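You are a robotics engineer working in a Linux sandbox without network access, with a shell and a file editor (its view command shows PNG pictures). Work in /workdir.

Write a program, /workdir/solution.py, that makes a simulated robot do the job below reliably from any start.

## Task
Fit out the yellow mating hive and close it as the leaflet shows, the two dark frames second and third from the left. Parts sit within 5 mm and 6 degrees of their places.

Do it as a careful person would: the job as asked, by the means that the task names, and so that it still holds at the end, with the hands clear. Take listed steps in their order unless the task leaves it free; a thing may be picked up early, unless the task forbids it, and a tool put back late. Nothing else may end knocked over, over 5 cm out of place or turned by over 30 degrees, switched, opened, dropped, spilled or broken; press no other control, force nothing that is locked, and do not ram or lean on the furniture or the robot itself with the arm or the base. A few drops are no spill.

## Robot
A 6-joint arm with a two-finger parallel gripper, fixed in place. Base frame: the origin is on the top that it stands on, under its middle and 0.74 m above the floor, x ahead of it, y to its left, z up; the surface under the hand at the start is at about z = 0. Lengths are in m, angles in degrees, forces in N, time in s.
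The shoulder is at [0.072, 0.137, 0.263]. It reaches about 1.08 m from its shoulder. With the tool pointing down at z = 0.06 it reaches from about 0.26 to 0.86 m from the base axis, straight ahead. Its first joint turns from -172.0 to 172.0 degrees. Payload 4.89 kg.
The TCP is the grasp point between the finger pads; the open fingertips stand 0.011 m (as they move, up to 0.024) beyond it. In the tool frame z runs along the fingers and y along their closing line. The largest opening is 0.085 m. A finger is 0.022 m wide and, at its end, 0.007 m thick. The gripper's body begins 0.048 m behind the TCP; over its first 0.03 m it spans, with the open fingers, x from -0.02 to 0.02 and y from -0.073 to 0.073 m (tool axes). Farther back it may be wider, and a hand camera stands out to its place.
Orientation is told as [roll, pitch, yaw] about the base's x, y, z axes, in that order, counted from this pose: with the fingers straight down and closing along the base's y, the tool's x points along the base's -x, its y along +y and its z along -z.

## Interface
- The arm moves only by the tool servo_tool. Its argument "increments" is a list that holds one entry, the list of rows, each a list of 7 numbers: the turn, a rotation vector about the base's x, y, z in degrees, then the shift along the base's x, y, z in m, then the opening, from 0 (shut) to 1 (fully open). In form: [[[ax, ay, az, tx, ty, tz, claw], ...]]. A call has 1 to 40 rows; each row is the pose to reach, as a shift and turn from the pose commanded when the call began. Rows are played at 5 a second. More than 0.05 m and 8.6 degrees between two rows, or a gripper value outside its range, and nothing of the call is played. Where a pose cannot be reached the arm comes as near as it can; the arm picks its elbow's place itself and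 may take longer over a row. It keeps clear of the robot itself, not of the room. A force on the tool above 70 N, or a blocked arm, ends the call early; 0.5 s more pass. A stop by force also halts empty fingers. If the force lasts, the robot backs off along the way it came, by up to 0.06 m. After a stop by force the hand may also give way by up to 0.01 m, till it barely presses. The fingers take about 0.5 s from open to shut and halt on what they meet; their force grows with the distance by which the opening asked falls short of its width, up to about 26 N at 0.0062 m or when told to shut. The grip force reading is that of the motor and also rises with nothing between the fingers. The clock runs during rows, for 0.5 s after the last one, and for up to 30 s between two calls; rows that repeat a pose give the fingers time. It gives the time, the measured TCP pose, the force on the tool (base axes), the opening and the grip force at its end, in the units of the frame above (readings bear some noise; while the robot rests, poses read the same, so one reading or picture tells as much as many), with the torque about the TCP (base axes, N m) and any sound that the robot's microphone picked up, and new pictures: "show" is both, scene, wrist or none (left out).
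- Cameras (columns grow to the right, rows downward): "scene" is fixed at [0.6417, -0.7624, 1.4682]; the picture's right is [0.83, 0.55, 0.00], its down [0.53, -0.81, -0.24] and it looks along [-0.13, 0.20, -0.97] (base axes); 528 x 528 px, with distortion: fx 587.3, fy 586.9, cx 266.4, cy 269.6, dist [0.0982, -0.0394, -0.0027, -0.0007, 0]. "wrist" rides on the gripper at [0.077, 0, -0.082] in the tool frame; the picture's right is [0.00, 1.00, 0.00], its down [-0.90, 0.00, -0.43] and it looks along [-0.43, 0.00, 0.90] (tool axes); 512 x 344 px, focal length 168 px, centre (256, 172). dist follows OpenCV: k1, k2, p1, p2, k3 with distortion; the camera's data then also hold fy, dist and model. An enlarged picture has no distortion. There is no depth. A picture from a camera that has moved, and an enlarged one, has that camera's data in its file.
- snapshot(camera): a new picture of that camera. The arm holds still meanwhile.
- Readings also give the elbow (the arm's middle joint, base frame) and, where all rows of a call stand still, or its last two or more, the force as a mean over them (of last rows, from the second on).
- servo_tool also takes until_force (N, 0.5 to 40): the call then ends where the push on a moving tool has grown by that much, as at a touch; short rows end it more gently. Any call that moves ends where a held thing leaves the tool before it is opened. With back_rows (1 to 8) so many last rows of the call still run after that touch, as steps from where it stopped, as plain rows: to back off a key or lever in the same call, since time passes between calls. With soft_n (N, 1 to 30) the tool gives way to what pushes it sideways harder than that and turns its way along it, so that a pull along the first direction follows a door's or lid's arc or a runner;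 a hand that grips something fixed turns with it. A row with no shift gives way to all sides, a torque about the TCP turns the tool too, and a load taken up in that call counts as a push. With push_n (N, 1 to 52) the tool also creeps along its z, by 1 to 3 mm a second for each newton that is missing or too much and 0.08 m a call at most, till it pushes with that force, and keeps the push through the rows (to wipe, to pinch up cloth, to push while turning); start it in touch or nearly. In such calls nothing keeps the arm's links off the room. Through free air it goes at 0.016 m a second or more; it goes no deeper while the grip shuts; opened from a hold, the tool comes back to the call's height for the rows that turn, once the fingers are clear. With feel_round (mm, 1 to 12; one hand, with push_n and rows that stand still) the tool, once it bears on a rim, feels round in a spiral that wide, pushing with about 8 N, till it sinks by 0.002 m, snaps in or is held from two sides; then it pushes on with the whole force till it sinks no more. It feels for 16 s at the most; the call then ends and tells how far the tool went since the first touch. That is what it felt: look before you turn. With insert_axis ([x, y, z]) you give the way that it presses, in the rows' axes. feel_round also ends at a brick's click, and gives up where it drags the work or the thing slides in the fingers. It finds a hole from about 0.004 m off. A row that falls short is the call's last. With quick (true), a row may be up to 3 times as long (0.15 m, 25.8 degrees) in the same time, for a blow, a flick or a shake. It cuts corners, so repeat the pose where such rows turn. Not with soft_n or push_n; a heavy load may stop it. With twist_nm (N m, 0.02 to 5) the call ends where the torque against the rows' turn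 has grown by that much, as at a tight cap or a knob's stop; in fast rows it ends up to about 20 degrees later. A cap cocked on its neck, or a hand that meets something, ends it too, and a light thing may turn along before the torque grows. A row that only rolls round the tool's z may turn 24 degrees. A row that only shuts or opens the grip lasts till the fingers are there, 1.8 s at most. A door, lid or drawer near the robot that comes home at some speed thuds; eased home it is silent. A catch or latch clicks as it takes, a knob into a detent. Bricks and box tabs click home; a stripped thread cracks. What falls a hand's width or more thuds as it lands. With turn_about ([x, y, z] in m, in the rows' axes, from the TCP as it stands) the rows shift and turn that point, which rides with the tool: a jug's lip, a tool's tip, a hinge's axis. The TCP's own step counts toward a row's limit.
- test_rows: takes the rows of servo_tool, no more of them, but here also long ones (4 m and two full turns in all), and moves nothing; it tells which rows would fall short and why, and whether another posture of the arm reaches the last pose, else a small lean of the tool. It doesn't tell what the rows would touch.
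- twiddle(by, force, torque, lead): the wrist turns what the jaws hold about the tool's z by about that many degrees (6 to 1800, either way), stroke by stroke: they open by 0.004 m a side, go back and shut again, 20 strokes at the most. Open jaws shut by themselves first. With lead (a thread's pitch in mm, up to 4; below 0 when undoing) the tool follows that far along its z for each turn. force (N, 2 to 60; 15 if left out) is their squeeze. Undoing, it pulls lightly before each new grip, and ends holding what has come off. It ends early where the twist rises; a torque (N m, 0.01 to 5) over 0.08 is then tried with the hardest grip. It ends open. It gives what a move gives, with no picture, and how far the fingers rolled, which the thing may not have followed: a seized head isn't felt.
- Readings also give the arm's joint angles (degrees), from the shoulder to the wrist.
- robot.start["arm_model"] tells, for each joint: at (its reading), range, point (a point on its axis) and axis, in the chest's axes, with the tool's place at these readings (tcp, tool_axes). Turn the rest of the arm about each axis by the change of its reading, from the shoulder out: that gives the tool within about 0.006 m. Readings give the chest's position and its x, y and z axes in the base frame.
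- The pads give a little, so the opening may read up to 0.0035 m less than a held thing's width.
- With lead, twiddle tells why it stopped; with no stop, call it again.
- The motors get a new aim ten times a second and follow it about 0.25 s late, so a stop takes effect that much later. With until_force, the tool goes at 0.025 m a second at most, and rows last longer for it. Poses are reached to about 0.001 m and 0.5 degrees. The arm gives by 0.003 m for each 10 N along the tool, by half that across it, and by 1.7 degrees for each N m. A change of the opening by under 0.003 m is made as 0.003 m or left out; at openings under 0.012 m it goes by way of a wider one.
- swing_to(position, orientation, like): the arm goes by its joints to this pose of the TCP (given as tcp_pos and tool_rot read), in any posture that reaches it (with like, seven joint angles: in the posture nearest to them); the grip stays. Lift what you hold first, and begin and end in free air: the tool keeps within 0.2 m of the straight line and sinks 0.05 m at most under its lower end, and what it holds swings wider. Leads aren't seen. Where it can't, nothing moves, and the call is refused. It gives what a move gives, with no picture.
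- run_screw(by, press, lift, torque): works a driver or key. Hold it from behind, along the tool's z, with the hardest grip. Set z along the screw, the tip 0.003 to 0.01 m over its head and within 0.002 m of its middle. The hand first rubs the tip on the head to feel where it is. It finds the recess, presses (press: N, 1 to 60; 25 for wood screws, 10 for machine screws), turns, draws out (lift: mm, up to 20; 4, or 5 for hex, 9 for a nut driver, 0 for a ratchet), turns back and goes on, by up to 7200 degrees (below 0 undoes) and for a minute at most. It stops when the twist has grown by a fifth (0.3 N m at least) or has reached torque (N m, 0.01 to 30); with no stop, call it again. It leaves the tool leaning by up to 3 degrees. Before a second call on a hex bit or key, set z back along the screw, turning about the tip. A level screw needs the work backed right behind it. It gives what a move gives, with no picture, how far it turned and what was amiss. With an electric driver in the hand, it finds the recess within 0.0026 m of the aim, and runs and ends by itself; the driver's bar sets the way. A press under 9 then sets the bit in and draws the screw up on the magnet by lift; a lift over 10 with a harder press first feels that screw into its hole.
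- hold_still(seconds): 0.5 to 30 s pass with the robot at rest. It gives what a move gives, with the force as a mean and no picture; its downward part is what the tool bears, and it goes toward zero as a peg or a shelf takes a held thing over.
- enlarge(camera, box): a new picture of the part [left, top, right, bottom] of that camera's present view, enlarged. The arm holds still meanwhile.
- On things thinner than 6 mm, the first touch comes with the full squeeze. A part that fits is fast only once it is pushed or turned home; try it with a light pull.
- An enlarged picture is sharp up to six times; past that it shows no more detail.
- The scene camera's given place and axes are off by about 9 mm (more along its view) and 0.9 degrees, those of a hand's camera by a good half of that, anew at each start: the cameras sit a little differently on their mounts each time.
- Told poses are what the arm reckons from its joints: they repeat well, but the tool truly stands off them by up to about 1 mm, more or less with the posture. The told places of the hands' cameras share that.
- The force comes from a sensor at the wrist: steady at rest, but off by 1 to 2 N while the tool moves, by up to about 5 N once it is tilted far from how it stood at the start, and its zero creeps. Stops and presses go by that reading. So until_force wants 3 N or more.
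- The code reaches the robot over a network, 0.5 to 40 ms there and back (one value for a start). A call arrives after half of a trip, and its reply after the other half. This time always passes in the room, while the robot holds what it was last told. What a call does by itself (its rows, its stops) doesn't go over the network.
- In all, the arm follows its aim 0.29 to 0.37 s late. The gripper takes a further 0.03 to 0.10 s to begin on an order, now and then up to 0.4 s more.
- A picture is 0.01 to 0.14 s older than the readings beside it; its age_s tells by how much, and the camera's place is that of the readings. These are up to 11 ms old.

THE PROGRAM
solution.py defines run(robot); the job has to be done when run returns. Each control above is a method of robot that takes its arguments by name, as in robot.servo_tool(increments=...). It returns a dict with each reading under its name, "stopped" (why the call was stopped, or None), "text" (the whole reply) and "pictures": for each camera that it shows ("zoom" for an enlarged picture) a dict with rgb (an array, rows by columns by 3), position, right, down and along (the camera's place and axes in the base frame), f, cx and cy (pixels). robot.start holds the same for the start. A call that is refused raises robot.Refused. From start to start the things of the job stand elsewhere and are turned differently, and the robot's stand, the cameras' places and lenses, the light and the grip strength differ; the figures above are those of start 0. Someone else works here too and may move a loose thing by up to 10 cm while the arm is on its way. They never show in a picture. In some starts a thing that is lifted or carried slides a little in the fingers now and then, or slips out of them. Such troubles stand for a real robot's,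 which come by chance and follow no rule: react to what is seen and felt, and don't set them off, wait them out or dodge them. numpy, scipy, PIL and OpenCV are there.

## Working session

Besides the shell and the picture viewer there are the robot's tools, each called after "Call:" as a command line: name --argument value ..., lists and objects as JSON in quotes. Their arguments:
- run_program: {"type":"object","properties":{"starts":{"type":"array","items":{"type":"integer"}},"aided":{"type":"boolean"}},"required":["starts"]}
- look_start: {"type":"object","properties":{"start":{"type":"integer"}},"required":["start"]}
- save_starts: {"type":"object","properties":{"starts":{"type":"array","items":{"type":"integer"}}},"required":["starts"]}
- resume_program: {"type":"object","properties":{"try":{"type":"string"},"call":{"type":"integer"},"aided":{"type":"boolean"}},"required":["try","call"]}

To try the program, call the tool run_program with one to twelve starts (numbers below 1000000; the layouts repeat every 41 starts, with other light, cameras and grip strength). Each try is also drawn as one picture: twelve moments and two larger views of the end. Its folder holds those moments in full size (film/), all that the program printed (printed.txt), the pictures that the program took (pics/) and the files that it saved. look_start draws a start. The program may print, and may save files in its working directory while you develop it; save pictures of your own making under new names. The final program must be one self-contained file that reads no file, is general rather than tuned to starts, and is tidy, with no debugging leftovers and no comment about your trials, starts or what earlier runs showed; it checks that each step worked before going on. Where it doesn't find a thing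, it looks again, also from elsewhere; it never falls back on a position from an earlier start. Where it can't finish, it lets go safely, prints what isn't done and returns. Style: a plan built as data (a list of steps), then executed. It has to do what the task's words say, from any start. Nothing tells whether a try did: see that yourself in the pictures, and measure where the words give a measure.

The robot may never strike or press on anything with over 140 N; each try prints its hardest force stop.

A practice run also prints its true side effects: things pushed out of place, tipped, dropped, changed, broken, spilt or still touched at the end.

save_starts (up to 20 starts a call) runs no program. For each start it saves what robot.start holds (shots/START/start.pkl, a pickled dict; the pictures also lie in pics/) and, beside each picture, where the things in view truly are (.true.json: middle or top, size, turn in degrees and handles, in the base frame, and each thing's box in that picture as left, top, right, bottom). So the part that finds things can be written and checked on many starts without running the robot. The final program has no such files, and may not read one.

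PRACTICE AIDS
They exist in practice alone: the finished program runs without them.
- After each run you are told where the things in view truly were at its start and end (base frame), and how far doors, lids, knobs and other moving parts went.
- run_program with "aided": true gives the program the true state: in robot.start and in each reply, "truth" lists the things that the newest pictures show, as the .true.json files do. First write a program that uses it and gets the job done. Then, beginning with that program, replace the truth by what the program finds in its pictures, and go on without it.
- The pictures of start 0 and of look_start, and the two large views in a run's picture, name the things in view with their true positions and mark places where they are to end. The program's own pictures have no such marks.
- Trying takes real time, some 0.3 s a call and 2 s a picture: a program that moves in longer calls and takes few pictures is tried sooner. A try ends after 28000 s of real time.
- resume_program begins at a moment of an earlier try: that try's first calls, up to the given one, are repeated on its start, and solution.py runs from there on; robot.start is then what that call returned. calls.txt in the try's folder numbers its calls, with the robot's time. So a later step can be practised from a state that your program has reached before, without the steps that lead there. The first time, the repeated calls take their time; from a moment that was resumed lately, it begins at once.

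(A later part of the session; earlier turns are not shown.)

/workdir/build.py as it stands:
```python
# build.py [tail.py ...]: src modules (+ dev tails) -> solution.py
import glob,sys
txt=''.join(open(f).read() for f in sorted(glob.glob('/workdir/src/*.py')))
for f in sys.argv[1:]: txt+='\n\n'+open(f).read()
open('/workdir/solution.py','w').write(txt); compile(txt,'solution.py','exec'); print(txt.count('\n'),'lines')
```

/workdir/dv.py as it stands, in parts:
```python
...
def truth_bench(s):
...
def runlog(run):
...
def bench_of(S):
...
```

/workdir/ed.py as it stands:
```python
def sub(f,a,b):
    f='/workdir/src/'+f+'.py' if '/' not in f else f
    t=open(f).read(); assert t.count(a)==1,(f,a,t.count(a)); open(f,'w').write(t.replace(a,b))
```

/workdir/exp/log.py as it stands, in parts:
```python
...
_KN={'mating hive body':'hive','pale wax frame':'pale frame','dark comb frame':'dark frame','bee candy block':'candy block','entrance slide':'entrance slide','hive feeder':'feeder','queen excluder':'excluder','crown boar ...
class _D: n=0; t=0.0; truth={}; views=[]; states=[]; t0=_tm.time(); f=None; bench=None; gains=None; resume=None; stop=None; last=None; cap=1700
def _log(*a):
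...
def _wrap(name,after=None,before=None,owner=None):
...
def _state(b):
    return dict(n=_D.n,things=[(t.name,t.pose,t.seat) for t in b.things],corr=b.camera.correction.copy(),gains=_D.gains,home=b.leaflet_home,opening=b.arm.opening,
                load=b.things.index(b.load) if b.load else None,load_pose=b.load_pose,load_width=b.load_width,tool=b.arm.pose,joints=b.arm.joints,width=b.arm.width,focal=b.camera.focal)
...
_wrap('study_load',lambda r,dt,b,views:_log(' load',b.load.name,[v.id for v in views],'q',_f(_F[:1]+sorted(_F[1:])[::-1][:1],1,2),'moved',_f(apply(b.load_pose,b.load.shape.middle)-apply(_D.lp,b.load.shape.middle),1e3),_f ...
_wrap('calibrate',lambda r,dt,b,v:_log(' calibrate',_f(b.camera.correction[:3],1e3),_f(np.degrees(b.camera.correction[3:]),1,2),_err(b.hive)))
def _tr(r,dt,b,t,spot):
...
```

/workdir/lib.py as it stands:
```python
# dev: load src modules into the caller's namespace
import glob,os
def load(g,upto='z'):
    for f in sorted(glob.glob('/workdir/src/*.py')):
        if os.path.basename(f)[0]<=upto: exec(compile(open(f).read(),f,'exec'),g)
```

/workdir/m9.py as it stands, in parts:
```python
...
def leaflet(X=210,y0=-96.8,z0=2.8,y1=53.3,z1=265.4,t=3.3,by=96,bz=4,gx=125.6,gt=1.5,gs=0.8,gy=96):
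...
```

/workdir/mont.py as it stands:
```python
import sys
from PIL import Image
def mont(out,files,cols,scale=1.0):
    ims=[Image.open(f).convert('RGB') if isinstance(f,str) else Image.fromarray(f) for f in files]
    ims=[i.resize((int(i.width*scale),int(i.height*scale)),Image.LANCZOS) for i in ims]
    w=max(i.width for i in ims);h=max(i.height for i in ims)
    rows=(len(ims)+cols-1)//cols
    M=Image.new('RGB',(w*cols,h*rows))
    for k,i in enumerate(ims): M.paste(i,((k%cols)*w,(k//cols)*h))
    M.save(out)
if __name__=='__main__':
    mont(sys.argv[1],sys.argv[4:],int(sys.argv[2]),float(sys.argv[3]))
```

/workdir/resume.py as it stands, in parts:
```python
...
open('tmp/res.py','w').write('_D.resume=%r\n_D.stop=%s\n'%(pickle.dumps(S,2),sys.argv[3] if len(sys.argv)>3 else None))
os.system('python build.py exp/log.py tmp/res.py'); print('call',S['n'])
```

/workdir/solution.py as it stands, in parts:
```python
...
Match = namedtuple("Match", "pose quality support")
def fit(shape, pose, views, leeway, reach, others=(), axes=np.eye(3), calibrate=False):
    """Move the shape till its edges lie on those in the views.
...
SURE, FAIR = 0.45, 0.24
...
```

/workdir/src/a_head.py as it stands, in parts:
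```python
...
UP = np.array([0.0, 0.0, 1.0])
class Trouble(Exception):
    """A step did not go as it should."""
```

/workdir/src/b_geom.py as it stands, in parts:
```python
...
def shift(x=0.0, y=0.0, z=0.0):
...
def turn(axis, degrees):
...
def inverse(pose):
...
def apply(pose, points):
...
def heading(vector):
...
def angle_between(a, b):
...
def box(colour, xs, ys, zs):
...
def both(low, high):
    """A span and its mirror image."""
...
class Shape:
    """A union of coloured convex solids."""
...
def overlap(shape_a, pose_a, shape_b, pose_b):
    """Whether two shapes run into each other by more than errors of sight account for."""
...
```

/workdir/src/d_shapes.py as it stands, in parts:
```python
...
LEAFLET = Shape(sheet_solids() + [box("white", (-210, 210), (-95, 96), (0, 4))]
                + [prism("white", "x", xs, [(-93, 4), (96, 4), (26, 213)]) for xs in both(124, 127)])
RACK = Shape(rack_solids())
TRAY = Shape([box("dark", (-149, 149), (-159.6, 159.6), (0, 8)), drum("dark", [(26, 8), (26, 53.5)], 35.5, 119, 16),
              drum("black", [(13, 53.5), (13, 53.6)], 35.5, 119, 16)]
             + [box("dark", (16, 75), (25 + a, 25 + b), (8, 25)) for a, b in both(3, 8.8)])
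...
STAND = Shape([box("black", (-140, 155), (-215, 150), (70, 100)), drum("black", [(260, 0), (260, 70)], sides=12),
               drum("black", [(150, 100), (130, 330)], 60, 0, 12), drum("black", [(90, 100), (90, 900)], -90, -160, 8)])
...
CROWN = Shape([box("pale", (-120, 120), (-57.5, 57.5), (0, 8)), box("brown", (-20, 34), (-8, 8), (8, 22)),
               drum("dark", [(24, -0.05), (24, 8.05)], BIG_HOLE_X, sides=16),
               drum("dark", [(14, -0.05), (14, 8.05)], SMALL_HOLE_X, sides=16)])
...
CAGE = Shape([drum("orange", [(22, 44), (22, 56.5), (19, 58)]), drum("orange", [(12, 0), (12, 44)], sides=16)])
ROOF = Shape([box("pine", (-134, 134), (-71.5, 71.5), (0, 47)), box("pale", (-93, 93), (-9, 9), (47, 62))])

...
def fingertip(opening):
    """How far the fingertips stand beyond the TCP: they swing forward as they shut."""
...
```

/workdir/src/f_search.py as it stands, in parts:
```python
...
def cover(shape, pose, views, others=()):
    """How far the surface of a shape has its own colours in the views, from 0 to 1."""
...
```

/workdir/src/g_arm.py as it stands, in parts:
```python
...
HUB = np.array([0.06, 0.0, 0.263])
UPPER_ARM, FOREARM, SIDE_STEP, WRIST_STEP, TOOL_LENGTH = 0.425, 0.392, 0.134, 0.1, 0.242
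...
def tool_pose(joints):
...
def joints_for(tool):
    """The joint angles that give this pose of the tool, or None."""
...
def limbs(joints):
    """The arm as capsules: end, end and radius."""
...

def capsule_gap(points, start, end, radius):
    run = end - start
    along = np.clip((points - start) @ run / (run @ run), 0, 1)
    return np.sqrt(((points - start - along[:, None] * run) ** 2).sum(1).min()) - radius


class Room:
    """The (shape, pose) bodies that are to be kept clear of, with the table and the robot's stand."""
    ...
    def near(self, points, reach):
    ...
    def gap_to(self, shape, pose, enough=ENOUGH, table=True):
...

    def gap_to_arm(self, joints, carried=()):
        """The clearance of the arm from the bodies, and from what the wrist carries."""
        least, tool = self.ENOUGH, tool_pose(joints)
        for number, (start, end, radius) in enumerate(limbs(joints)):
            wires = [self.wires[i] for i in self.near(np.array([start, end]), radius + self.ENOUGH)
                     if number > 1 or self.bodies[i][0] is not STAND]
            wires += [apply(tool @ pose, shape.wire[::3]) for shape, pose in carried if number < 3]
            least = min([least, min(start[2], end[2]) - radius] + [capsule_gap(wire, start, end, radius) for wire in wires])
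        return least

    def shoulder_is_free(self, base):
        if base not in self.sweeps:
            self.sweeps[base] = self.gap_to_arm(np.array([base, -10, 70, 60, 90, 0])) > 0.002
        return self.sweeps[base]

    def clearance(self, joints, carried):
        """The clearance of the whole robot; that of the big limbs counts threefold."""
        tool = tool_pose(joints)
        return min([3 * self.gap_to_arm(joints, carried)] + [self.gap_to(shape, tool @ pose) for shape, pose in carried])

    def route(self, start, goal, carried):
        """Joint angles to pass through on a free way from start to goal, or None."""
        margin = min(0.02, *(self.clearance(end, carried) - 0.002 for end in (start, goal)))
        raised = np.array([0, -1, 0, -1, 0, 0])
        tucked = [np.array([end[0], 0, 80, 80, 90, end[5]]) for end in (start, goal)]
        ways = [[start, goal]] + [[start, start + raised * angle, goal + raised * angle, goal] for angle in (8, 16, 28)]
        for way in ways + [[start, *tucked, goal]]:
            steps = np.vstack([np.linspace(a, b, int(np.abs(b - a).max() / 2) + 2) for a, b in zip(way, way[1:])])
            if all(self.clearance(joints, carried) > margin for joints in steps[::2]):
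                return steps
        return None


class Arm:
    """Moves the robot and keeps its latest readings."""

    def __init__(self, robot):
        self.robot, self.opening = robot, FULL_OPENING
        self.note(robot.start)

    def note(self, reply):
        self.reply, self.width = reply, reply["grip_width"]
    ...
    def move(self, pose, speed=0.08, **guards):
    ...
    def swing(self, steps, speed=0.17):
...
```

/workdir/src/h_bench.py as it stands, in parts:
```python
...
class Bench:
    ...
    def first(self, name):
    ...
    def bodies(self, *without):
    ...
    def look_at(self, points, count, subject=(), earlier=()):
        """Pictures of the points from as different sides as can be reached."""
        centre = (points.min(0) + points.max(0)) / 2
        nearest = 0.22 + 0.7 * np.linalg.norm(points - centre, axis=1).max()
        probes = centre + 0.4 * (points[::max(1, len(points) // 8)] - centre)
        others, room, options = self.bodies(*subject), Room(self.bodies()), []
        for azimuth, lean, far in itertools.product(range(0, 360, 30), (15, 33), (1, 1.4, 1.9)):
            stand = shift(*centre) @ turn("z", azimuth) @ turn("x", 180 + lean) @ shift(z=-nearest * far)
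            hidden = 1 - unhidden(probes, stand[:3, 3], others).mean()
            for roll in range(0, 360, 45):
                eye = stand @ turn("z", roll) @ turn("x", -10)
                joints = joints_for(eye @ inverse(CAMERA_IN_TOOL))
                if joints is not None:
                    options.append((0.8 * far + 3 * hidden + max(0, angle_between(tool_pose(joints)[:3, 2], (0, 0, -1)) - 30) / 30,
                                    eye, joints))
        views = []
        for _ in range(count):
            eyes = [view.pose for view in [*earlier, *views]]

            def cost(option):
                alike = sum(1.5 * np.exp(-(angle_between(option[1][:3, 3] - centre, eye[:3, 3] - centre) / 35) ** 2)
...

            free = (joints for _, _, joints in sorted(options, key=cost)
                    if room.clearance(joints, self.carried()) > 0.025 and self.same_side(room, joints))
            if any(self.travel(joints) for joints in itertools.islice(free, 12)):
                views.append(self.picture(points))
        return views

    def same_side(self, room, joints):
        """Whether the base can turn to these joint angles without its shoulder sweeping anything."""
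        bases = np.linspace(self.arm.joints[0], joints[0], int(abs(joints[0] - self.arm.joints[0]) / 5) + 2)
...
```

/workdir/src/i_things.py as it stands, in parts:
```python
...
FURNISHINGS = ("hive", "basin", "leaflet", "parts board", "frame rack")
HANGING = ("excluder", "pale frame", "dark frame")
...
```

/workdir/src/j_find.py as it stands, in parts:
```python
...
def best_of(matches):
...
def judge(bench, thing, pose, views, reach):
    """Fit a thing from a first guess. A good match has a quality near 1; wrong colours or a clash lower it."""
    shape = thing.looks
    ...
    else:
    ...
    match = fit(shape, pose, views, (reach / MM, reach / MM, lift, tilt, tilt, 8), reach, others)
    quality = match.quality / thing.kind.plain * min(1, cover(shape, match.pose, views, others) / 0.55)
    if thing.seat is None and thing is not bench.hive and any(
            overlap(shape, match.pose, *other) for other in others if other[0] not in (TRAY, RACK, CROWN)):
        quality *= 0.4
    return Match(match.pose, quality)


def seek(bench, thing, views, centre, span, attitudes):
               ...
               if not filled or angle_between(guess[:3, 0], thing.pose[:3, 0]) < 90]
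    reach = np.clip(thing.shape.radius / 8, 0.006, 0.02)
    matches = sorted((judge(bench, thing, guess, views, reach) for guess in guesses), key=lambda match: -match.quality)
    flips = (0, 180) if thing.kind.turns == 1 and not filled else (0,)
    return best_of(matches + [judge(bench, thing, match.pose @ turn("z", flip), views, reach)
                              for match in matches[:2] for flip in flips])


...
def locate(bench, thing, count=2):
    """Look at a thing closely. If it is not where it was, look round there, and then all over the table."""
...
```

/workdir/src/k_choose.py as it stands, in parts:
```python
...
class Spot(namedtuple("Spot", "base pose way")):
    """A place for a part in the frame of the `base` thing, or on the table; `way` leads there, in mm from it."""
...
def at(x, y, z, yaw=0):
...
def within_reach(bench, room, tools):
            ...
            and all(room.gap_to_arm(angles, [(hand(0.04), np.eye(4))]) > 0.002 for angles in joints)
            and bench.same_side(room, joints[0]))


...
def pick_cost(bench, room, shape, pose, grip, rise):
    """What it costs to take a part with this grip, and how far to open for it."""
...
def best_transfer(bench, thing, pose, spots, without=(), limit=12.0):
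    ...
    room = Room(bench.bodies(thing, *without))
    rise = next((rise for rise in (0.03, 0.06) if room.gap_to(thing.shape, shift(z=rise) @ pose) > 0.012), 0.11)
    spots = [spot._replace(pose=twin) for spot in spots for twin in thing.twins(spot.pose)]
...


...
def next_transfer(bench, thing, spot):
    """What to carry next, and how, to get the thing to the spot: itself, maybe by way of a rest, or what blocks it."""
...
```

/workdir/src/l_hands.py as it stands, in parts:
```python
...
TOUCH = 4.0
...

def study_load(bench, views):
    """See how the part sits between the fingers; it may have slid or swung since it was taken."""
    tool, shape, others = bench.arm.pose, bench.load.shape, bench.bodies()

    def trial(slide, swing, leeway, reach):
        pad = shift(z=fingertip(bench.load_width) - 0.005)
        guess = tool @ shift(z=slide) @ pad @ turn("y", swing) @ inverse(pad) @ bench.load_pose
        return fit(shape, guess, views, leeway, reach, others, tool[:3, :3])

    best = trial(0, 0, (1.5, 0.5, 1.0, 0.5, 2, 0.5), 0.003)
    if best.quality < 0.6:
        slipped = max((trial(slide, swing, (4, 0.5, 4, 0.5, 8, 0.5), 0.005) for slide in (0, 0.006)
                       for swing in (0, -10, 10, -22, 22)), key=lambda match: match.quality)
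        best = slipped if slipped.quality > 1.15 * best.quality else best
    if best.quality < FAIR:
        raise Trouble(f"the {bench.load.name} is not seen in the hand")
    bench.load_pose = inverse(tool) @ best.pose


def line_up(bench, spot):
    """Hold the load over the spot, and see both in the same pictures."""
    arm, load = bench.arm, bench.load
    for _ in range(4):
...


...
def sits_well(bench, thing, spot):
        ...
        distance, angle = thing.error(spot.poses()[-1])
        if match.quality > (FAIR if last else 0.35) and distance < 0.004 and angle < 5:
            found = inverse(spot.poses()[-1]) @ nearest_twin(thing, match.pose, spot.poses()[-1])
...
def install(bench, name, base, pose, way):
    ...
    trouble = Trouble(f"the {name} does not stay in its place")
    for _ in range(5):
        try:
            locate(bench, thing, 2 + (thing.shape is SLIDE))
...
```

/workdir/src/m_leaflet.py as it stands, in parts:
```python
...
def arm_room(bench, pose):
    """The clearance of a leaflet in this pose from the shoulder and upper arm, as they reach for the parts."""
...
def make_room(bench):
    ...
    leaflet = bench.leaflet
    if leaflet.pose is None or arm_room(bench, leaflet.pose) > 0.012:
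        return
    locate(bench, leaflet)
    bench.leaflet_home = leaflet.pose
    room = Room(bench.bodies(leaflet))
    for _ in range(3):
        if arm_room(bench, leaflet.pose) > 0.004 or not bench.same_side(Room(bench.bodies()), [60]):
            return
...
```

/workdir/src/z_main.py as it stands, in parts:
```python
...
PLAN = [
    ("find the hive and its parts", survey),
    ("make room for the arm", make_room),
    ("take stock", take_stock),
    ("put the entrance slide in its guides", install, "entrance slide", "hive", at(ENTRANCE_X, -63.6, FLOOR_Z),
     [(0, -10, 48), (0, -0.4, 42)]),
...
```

View /workdir/tmp/a.png

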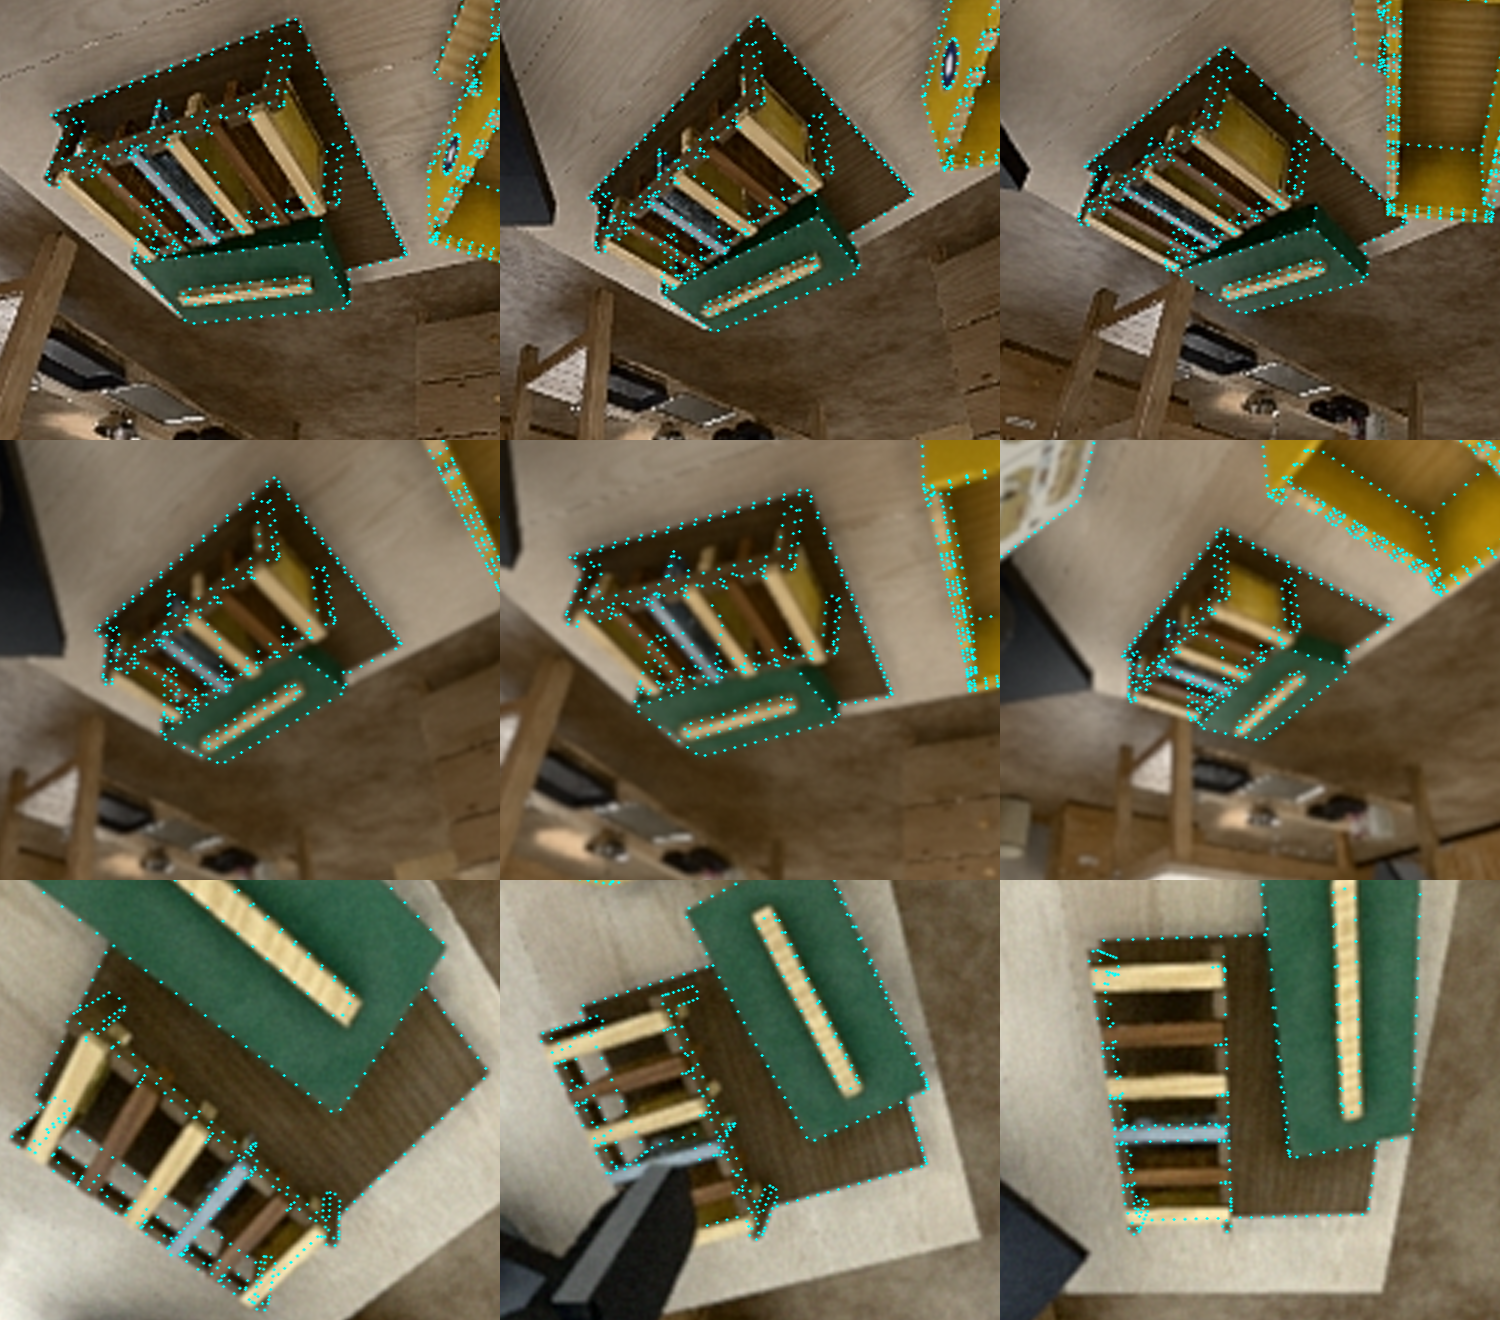

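```bash
cd /workdir; python - <<'E'
from ed import sub
t=open('src/g_arm.py').read()
a=t.index('    def gap_to_arm'); b=t.index('class Arm:')
t=t[:a]+'''    def gap_to_arm(self, joints, carried=()):
        """The clearance of the limbs beyond the shoulder from the bodies, and from what the wrist carries."""
        least, tool = self.ENOUGH, tool_pose(joints)
        for number, (start, end, radius) in enumerate(limbs(joints)[1:]):
            wires = [self.wires[i] for i in self.near(np.array([start, end]), radius + self.ENOUGH)
                     if number > 0 or self.bodies[i][0] is not STAND]
            wires += [apply(tool @ pose, shape.wire[::3]) for shape, pose in carried if number < 2]
            least = min([least, min(start[2], end[2]) - radius] + [capsule_gap(wire, start, end, radius) for wire in wires])
        return least

    def gap_to_shoulder(self, base):
        if base not in self.sweeps:
            shoulder = limbs([base, 0, 90, 90, 90, 0])[0]
            self.sweeps[base] = min([self.ENOUGH] + [capsule_gap(wire, *shoulder) for wire in self.wires[:-1]])
        return self.sweeps[base]

    def lets_turn(self, start, goal):
        """Whether the base can turn from one angle to the other without its shoulder sweeping anything."""
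        least = min(0.002, self.gap_to_shoulder(round(start)) - 0.0005)
        return all(self.gap_to_shoulder(round(base)) > least for base in np.linspace(start, goal, int(abs(goal - start) / 4) + 2))

    def clearance(self, joints, carried):
        """The clearance of the whole robot; that of the big limbs counts threefold."""
        tool = tool_pose(joints)
        return min([3 * self.gap_to_arm(joints, carried)] + [self.gap_to(shape, tool @ pose) for shape, pose in carried])

    def route(self, start, goal, carried):
        """Joint angles to pass through on a free way from start to goal, or None. Long ways pass over the parts."""
        short = np.linalg.norm((tool_pose(start) - tool_pose(goal))[:3, 3]) < 0.06
        ways = [[start, raised(start, carried, height), raised(goal, carried, height), goal]
                for height in (0.0,) * short + (0.125, 0.15, 0.19, 0.24, 0.31)]
        ways.append([start, *(np.array([end[0], 0, 80, 80, 90, end[5]]) for end in (start, goal)), goal])
        at_ends = min(self.clearance(end, carried) for end in (start, goal))
        for margin in (min(0.02, at_ends - 0.003), min(0.008, at_ends - 0.005)):
            for way in ways if self.lets_turn(start[0], goal[0]) else ():
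                steps = np.vstack([np.linspace(a, b, int(np.abs(b - a).max() / 2) + 2) for a, b in zip(way, way[1:])])
                if all(self.clearance(joints, carried) > margin for joints in steps[::2]):
                    return steps
        return None


'''+t[b:]
t=t.replace('''def capsule_gap''','''def raised(joints, carried, height):
    """Joint angles at which the hand and its load are at least that high: straight up, where the arm reaches."""
    tool = tool_pose(joints)
    lack = max(0.0, height - min(apply(tool @ pose, shape.corners)[:, 2].min() for shape, pose in carried))
    above = joints_for(shift(z=lack) @ tool)
    if above is not None and np.abs(above - joints).max() < 60:
        return above
    return joints - np.array([0, 1, 0, 1, 0, 0]) * np.degrees(lack / np.hypot(*(tool[:2, 3] - HUB[:2])))


def capsule_gap''')
open('src/g_arm.py','w').write(t)
t=open('src/h_bench.py').read()
t=t[:t.index('\n    def same_side')]
t=t.replace('self.same_side(room, joints))','room.lets_turn(self.arm.joints[0], joints[0]))')
open('src/h_bench.py','w').write(t)
sub('k_choose','bench.same_side(room, joints[0]))','room.lets_turn(bench.arm.joints[0], joints[0][0]))')
sub('k_choose','''    rise = next((rise for rise in (0.03, 0.06) if room.gap_to(thing.shape, shift(z=rise) @ pose) > 0.012), 0.11)''',
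'''    rise = next((rise for rise in (0.03, 0.06) if thing.name not in HANGING
                 and room.gap_to(thing.shape, shift(z=rise) @ pose) > 0.012), 0.11)''')
sub('d_shapes','''ROOF = Shape([box("pine", (-134, 134), (-71.5, 71.5), (0, 47)), box("pale", (-93, 93), (-9, 9), (47, 62))])''',
'''ROOF = Shape([box("pine", (-134, 134), (-71.5, 71.5), (42, 47)), box("pale", (-93, 93), (-9, 9), (47, 62))]
             + [box("pine", xs, (-71.5, 71.5), (0, 42)) for xs in both(129, 134)]
             + [box("pine", (-129, 129), ys, (0, 42)) for ys in both(66.5, 71.5)])''')
# clash only when seeking
sub('j_find','''    """Fit a thing from a first guess. A good match has a quality near 1; wrong colours or a clash lower it."""''','''    """Fit a thing from a first guess. A good match has a quality near 1; wrong colours lower it."""''')
sub('j_find','''    quality = match.quality / thing.kind.plain * min(1, cover(shape, match.pose, views, others) / 0.55)
    if thing.seat is None and thing is not bench.hive and any(
            overlap(shape, match.pose, *other) for other in others if other[0] not in (TRAY, RACK, CROWN)):
        quality *= 0.4
    return Match(match.pose, quality)
''','''    return Match(match.pose, match.quality / thing.kind.plain * min(1, cover(shape, match.pose, views, others) / 0.55))
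''')
sub('j_find','''    reach = np.clip(thing.shape.radius / 8, 0.006, 0.02)
    matches = sorted((judge(bench, thing, guess, views, reach) for guess in guesses), key=lambda match: -match.quality)
    flips = (0, 180) if thing.kind.turns == 1 and not filled else (0,)
    return best_of(matches + [judge(bench, thing, match.pose @ turn("z", flip), views, reach)
                              for match in matches[:2] for flip in flips])
''','''    solid = [body for body in bench.bodies(thing) if thing is not bench.hive and body[0] not in (TRAY, RACK, CROWN)]

    def trial(guess):
        pose, quality = judge(bench, thing, guess, views, np.clip(thing.shape.radius / 8, 0.006, 0.02))
        return Match(pose, quality * (0.4 if any(overlap(thing.shape, pose, *body) for body in solid) else 1))

    matches = sorted(map(trial, guesses), key=lambda match: -match.quality)
    flips = (0, 180) if thing.kind.turns == 1 and not filled else (0,)
    return best_of(matches + [trial(match.pose @ turn("z", flip)) for match in matches[:2] for flip in flips])
''')
t=open('src/l_hands.py').read()
a=t.index('def study_load'); b=t.index('def line_up')
t=t[:a]+'''def study_load(bench, views):
    """See how the part sits between the fingers; it may have slid down or swung since it was taken."""
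    tool, load, others = bench.arm.pose, bench.load, bench.bodies()
    down = -UP @ tool[:3, :3]
    pivot = tool @ shift(z=fingertip(bench.load_width) - 0.005) @ turn("y", heading(down[[2, 0]]))

    def trial(slide, swing, leeway, reach):
        guess = pivot @ turn("y", swing) @ shift(z=slide) @ inverse(pivot) @ tool @ bench.load_pose
        pose, quality = fit(load.shape, guess, views, leeway, reach, others, pivot)
        return Match(pose, quality / load.kind.plain)

    best = trial(0, 0, (1, 0.5, 1.5, 0.5, 2, 0.5), 0.003)
    if best.quality < 1.1:
        slipped = best_of([trial(slide, swing, (2, 0.5, 4, 0.5, 8, 0.5), 0.005)
                           for slide in (0, 0.006) for swing in (0, -10, 10, -22, 22)])
        best = slipped if slipped.quality > 1.15 * best.quality else best
    if best.quality < 0.4:
        raise Trouble(f"the {load.name} is not seen in the hand")
    bench.load_pose = inverse(tool) @ best.pose


'''+t[b:]
t=t.replace('match.quality > (FAIR if last else 0.35)','match.quality > (0.4 if last else 0.65)').replace('for _ in range(5):\n        try','for _ in range(8):\n        try')
open('src/l_hands.py','w').write(t)
sub('m_leaflet','''    if leaflet.pose is None or arm_room(bench, leaflet.pose) > 0.012:
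        return
    locate(bench, leaflet)
''','''    if leaflet.pose is None:
        return
    locate(bench, leaflet)
''')
sub('m_leaflet',''' or not bench.same_side(Room(bench.bodies()), [60]):''',':')
sub('exp/log.py'.join(['/workdir/','']),"_wrap('calibrate',lambda r,dt,b,v:","_wrap('calibrate',lambda r,dt,b,*v:")
sub('/workdir/exp/log.py',"corr=b.camera.correction.copy(),","corr=b.camera.correction.copy(),")
E
sed -n 1,22p src/m_leaflet.py | head -5; grep -n same_side src/*.py; cat t11.py; grep -E 'leaflet|STEP [0-3]' runs/015_start13/log.txt | cut -c1-170; grep -E 'servo' runs/015_start13/log.txt | sed -n 10,26p | cut -c1-120
```

```text
# ---------------------------------------------------------------- the leaflet, which stands in the shoulder's sweep

def arm_room(bench, pose):
from dv import *
for s in map(int,sys.argv[1:]):
    b=truth_bench(s); b.leaflet.pose=None; b.arm.joints=np.array([0,0,80,80,90,0.]); print(s,end=': '); t0=time.time()
    for d,act,*a in PLAN[3:]:
        name,base,pose,way=a; spot=Spot(b.first(base),pose,way)
        th=[x for x in b.things if x.name==name and x.seat is None][0]
        for k in range(4):
            try: c,tr=next_transfer(b,th,spot)
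            except Trouble as e: print('FAIL',name,end=' '); th.pose=spot.poses()[-1]; break
            sl=lambda T:angle_between(T[:3,2],(0,0,-1))
            print('%s%s %.1f(%d,%d,o%d%s)'%(c.name[:2],'' if tr.spot.way is way else '*' if tr.spot.base else '#',tr.cost,sl(c.pose@tr.grip.pose),sl(tr.spot.poses()[-1]@tr.grip.pose),(tr.opening-tr.grip.width)*500+.5,',d%d'%(tr.drop*1e3) if tr.drop else ''),end=' ',flush=True)
            c.pose=tr.spot.poses()[-1]
            if c is th and tr.spot.way is way: break
        th.seat=inverse(b.hive.pose)@th.pose
    print('%.0fs'%(time.time()-t0))
   0     0     0 STEP 0 find the hive and its parts
  17    27    29  recognise leaflet [0, 1, 2, 3, 4, 5, 6, 7] True q [0.14 0.48 0.23 0.21] [315 329 132]  1s
  17    27    46 STEP 1 make room for the arm
  17    27    46  > locate leaflet
  21    58    66  recognise leaflet [8, 9] True q [0.49] [317 327 132] err[0.5 -1.3 -0.8] dyaw 0.1 tilt 0.3/0.0 0s
  21    58    69  > carry_leaflet 
  30    85    89  > locate leaflet
  34    92    95  recognise leaflet [10, 11] True q [0.53] [317 328 134] err[0.3 -0.6 0.7] dyaw 0.8 tilt 0.2/0.0 0s
  34    92    95 STEP 2 take stock
  54   137   142 STEP 3 put the entrance slide in its guides
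 105   294   322 STEP 17 put the leaflet back
 105   294   322 STEP 18 take the hand clear
  18    55    62    servo 15 [-182 367 -122]  z 435.4 F [-0.5 0.6 0.5] w 85.1 g 0 
  20    58    65    servo 13 [94 237 -3]  z 432.1 F [0.4 0.7 0.3] w 85.1 g 0 
  22    67    74    servo 21 [-118 -50 -112]  z 320.0 F [0.0 -2.1 0.1] w 40.5 g 0 
  23    68    75    servo 3 [-6 -5 -5]  z 315.9 F [0.2 -2.6 0.4] w 40.5 g 0 
  24    72    77    servo 16 [23 -24 -57] {'until_force': 4.0} z 258.6 F [-0.8 -2.5 0.8] w 40.5 g 0 
  25    74    79    servo 3 [0 0 0]  z 258.5 F [-1.1 -1.8 0.4] w 2.9 g 32 
  26    75    81    servo 3 [0 0 5]  z 262.7 F [-0.6 -2.3 -3.0] w 2.9 g 33 
  27    78    84    servo 12 [6 5 1] {'until_force': 5.0} z 264.6 F [-0.4 -2.3 -2.9] w 2.9 g 32 
  28    80    85    servo 4 [0 0 -5]  z 259.7 F [-0.3 -2.0 -1.9] w 2.9 g 33 
  29    81    86    servo 3 [0 0 0]  z 259.6 F [-0.5 -2.2 0.0] w 40.0 g 0 
  30    85    89    servo 15 [-19 27 56] {'until_force': 8} z 315.1 F [-0.4 -2.0 -0.3] w 40.0 g 0 
  31    87    90    servo 7 [-95 -33 111]  z 426.1 F [-0.3 -1.8 -0.5] w 40.0 g 0 
  33    92    94    servo 22 [290 4 -0]  z 425.6 F [0.1 2.0 0.5] w 40.0 g 0 
  35    96    97    servo 14 [252 -286 -131]  z 295.2 F [0.4 -0.3 0.4] w 40.0 g 0 
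  37   100   101    servo 19 [-130 -149 -0]  z 294.7 F [-0.6 -0.9 -0.4] w 40.0 g 0 
  39   105   104    servo 19 [194 -39 0]  z 294.8 F [-0.5 2.0 0.5] w 40.0 g 0 
  41   108   107    servo 11 [22 113 -0]  z 294.5 F [0.4 0.8 0.0] w 40.0 g 0 
```

```bash
cd /workdir; python - <<'E'
from dv import *
known={10:(302,313,46),13:(316,329,43),15:(287,359,41),24:(300,397,45)}
for s in range(27):
    b=truth_bench(s); T=b.leaflet.pose
    if T is None and s in known: T=at(*known[s][:2],0,known[s][2])
    parts=[t.middle-HUB for t in b.known() if t.name not in FURNISHINGS]
    hs=[heading(p)-np.degrees(np.arcsin(SIDE_STEP/np.hypot(*p[:2]))) for p in parts]
    if T is None: print(s,'base %.0f need %.0f..%.0f'%(b.arm.joints[0],min(hs),max(hs)),'?'); continue
    R=Room([(LEAFLET,T)]); g={a:R.gap_to_shoulder(a) for a in range(-90,90,2)}; bl=[a for a in g if g[a]<0.002]
    b.leaflet.pose=T
    print(s,'base %.0f need %.0f..%.0f'%(b.arm.joints[0],min(hs),max(hs)),'blocked',bl[:1]+bl[-1:],'min %.0f'%(min(g.values())*1e3),'room %.0f'%(arm_room(b,T)*1e3),np.round(T[:2,3]*1e3),round(heading(T[:3,0])))
E
```

```text
0 base -5 need -119..-28 blocked [-72, -40] min -21 room -21 [421.  24.] -12
1 base 28 need -79..14 blocked [-54, 4] min -63 room -62 [295. 257.] 49
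2 base 29 need -70..20 blocked [-40, 6] min -45 room -49 [305. 262.] 39
3 base 24 need -84..20 blocked [-36, 2] min -30 room -42 [299. 295.] 44
4 base 3 need -81..16 ?
5 base 28 need -77..21 blocked [] min 12 room -8 [300. 345.] 46
6 base 9 need -80..15 blocked [] min 15 room -9 [344. 315.] 39
7 base 10 need -76..18 blocked [] min 4 room -23 [308. 349.] 53
8 base -4 need -119..-28 blocked [-84, -34] min -53 room -52 [414.  42.] 1
9 base 22 need -93..12 blocked [-38, 2] min -33 room -33 [304. 282.] 41
10 base 6 need -79..15 blocked [-34, -4] min -17 room -26 [302. 313.] 46
11 base 27 need -78..21 blocked [-40, 0] min -31 room -45 [306. 291.] 44
12 base 25 need -78..14 blocked [] min 9 room -18 [346. 309.] 40
13 base -46 need -73..18 blocked [] min 9 room -11 [316. 329.] 43
14 base 7 need -77..15 blocked [-36, -4] min -21 room -31 [325. 274.] 36
15 base -43 need -74..22 blocked [] min 30 room 20 [287. 359.] 41
16 base 14 need -77..22 blocked [] min 30 room 15 [297. 359.] 42
17 base 31 need -85..19 blocked [-36, 2] min -28 room -37 [312. 271.] 36
18 base 31 need -88..12 blocked [-72, 12] min -63 room -63 [271. 237.] 56
19 base 20 need -85..17 blocked [-36, -6] min -16 room -34 [319. 300.] 43
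20 base 33 need -80..19 blocked [-60, 6] min -63 room -63 [287. 249.] 52
21 base 15 need -79..18 blocked [-54, 4] min -63 room -62 [289. 265.] 52
22 base 29 need -85..18 ?
23 base 14 need -78..17 blocked [-30, -8] min -10 room -23 [318. 297.] 39
24 base -8 need -74..20 blocked [] min 30 room 42 [300. 397.] 45
25 base -4 need -79..16 blocked [-56, -14] min -36 room -39 [335. 287.] 52
26 base 10 need -78..16 blocked [-32, 0] min -20 room -25 [304. 287.] 38
```

```bash
cd /workdir; python - <<'E'
from ed import sub
sub('m_leaflet','''    locate(bench, leaflet)
    bench.leaflet_home = leaflet.pose
    room = Room(bench.bodies(leaflet))
    for _ in range(3):
        if arm_room(bench, leaflet.pose) > 0.004:
            return
''','''    if not Room(bench.bodies()).lets_turn(arm.joints[0], 45):
        print("The shoulder starts behind the leaflet and has to ease past it.")
        bench.leaflet_home = leaflet.pose
        arm.swing(np.linspace(arm.joints, [45, *arm.joints[1:]], 60), 0.04)
    locate(bench, leaflet)
    room = Room(bench.bodies(leaflet))
    for _ in range(3):
        if arm_room(bench, leaflet.pose) > 0.004:
            return
        if bench.leaflet_home is None:
            bench.leaflet_home = leaflet.pose
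''')
sub('m_leaflet','''    leaflet = bench.leaflet
    if leaflet.pose is None:''','''    arm, leaflet = bench.arm, bench.leaflet
    if leaflet.pose is None:''')
sub('m_leaflet','''        arm.move(shift(z=0.005) @ arm.pose, 0.02)
        arm.move(shift(z=0.005) @ target @ grip.pose, 0.02, until_force=TOUCH + 1)
        arm.move(shift(z=-0.005) @ arm.pose, 0.01)
''','''        arm.move(shift(z=0.01) @ arm.pose, 0.02)
        arm.move(shift(z=0.01) @ target @ grip.pose, 0.02, until_force=TOUCH + 1)
        arm.move(shift(z=(target @ grip.pose - arm.pose)[2, 3]) @ arm.pose, 0.01)
''')
E
python - <<'E'
from dv import *
L,S=runlog('015_start13'); b=bench_of(L[-1]['state']); th=b.first('entrance slide')
print(th.pose, inverse(b.first('parts board').pose)@th.pose)
d,act,name,base,pose,way=PLAN[3]; spot=Spot(b.first(base),pose,way); t0=time.time()
room=Room(b.bodies(th))
for g in th.kind.grips:
    c=pick_cost(b,room,th.shape,th.pose,g,0.03)
    if c[0]<99: print(np.round(g.pose[:3,3]*1e3),'w',g.width,'slant %.0f'%angle_between((th.pose@g.pose)[:3,2],-UP),'rel %.0f'%heading(-g.pose[[2,1],2]),'%.1f'%c[0],c[1])
try:
    c,tr=next_transfer(b,th,spot); print(c.name,tr.cost,tr.spot.way,time.time()-t0)
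except Trouble as e: print(e,time.time()-t0)
E
```

```text
[[ 0.708  0.415 -0.571  0.879]
 [-0.706  0.42  -0.57   0.303]
 [ 0.003  0.807  0.591  0.011]
 [ 0.     0.     0.     1.   ]] [[ 0.     0.592 -0.806  0.062]
 [-1.     0.003  0.002  0.062]
 [ 0.003  0.806  0.592  0.012]
 [ 0.     0.     0.     1.   ]]
[-0. 10. 59.] w 0.05 slant 9 rel 45 3.3 0.055
[-0. 10. 59.] w 0.05 slant 9 rel 45 3.3 0.055
[-0.  6. 62.] w 0.05 slant 24 rel 30 1.2 0.058
entrance slide 3.6129392790073727 [(0, -4, 46), (0, 0, 12)] 1.5943629741668701
```

```bash
cd /workdir; sed -i 's/cap=1700/cap=2200/' exp/log.py; python build.py exp/log.py; python -m pyflakes solution.py 2>/dev/null | head
```

```text
1749 lines
```

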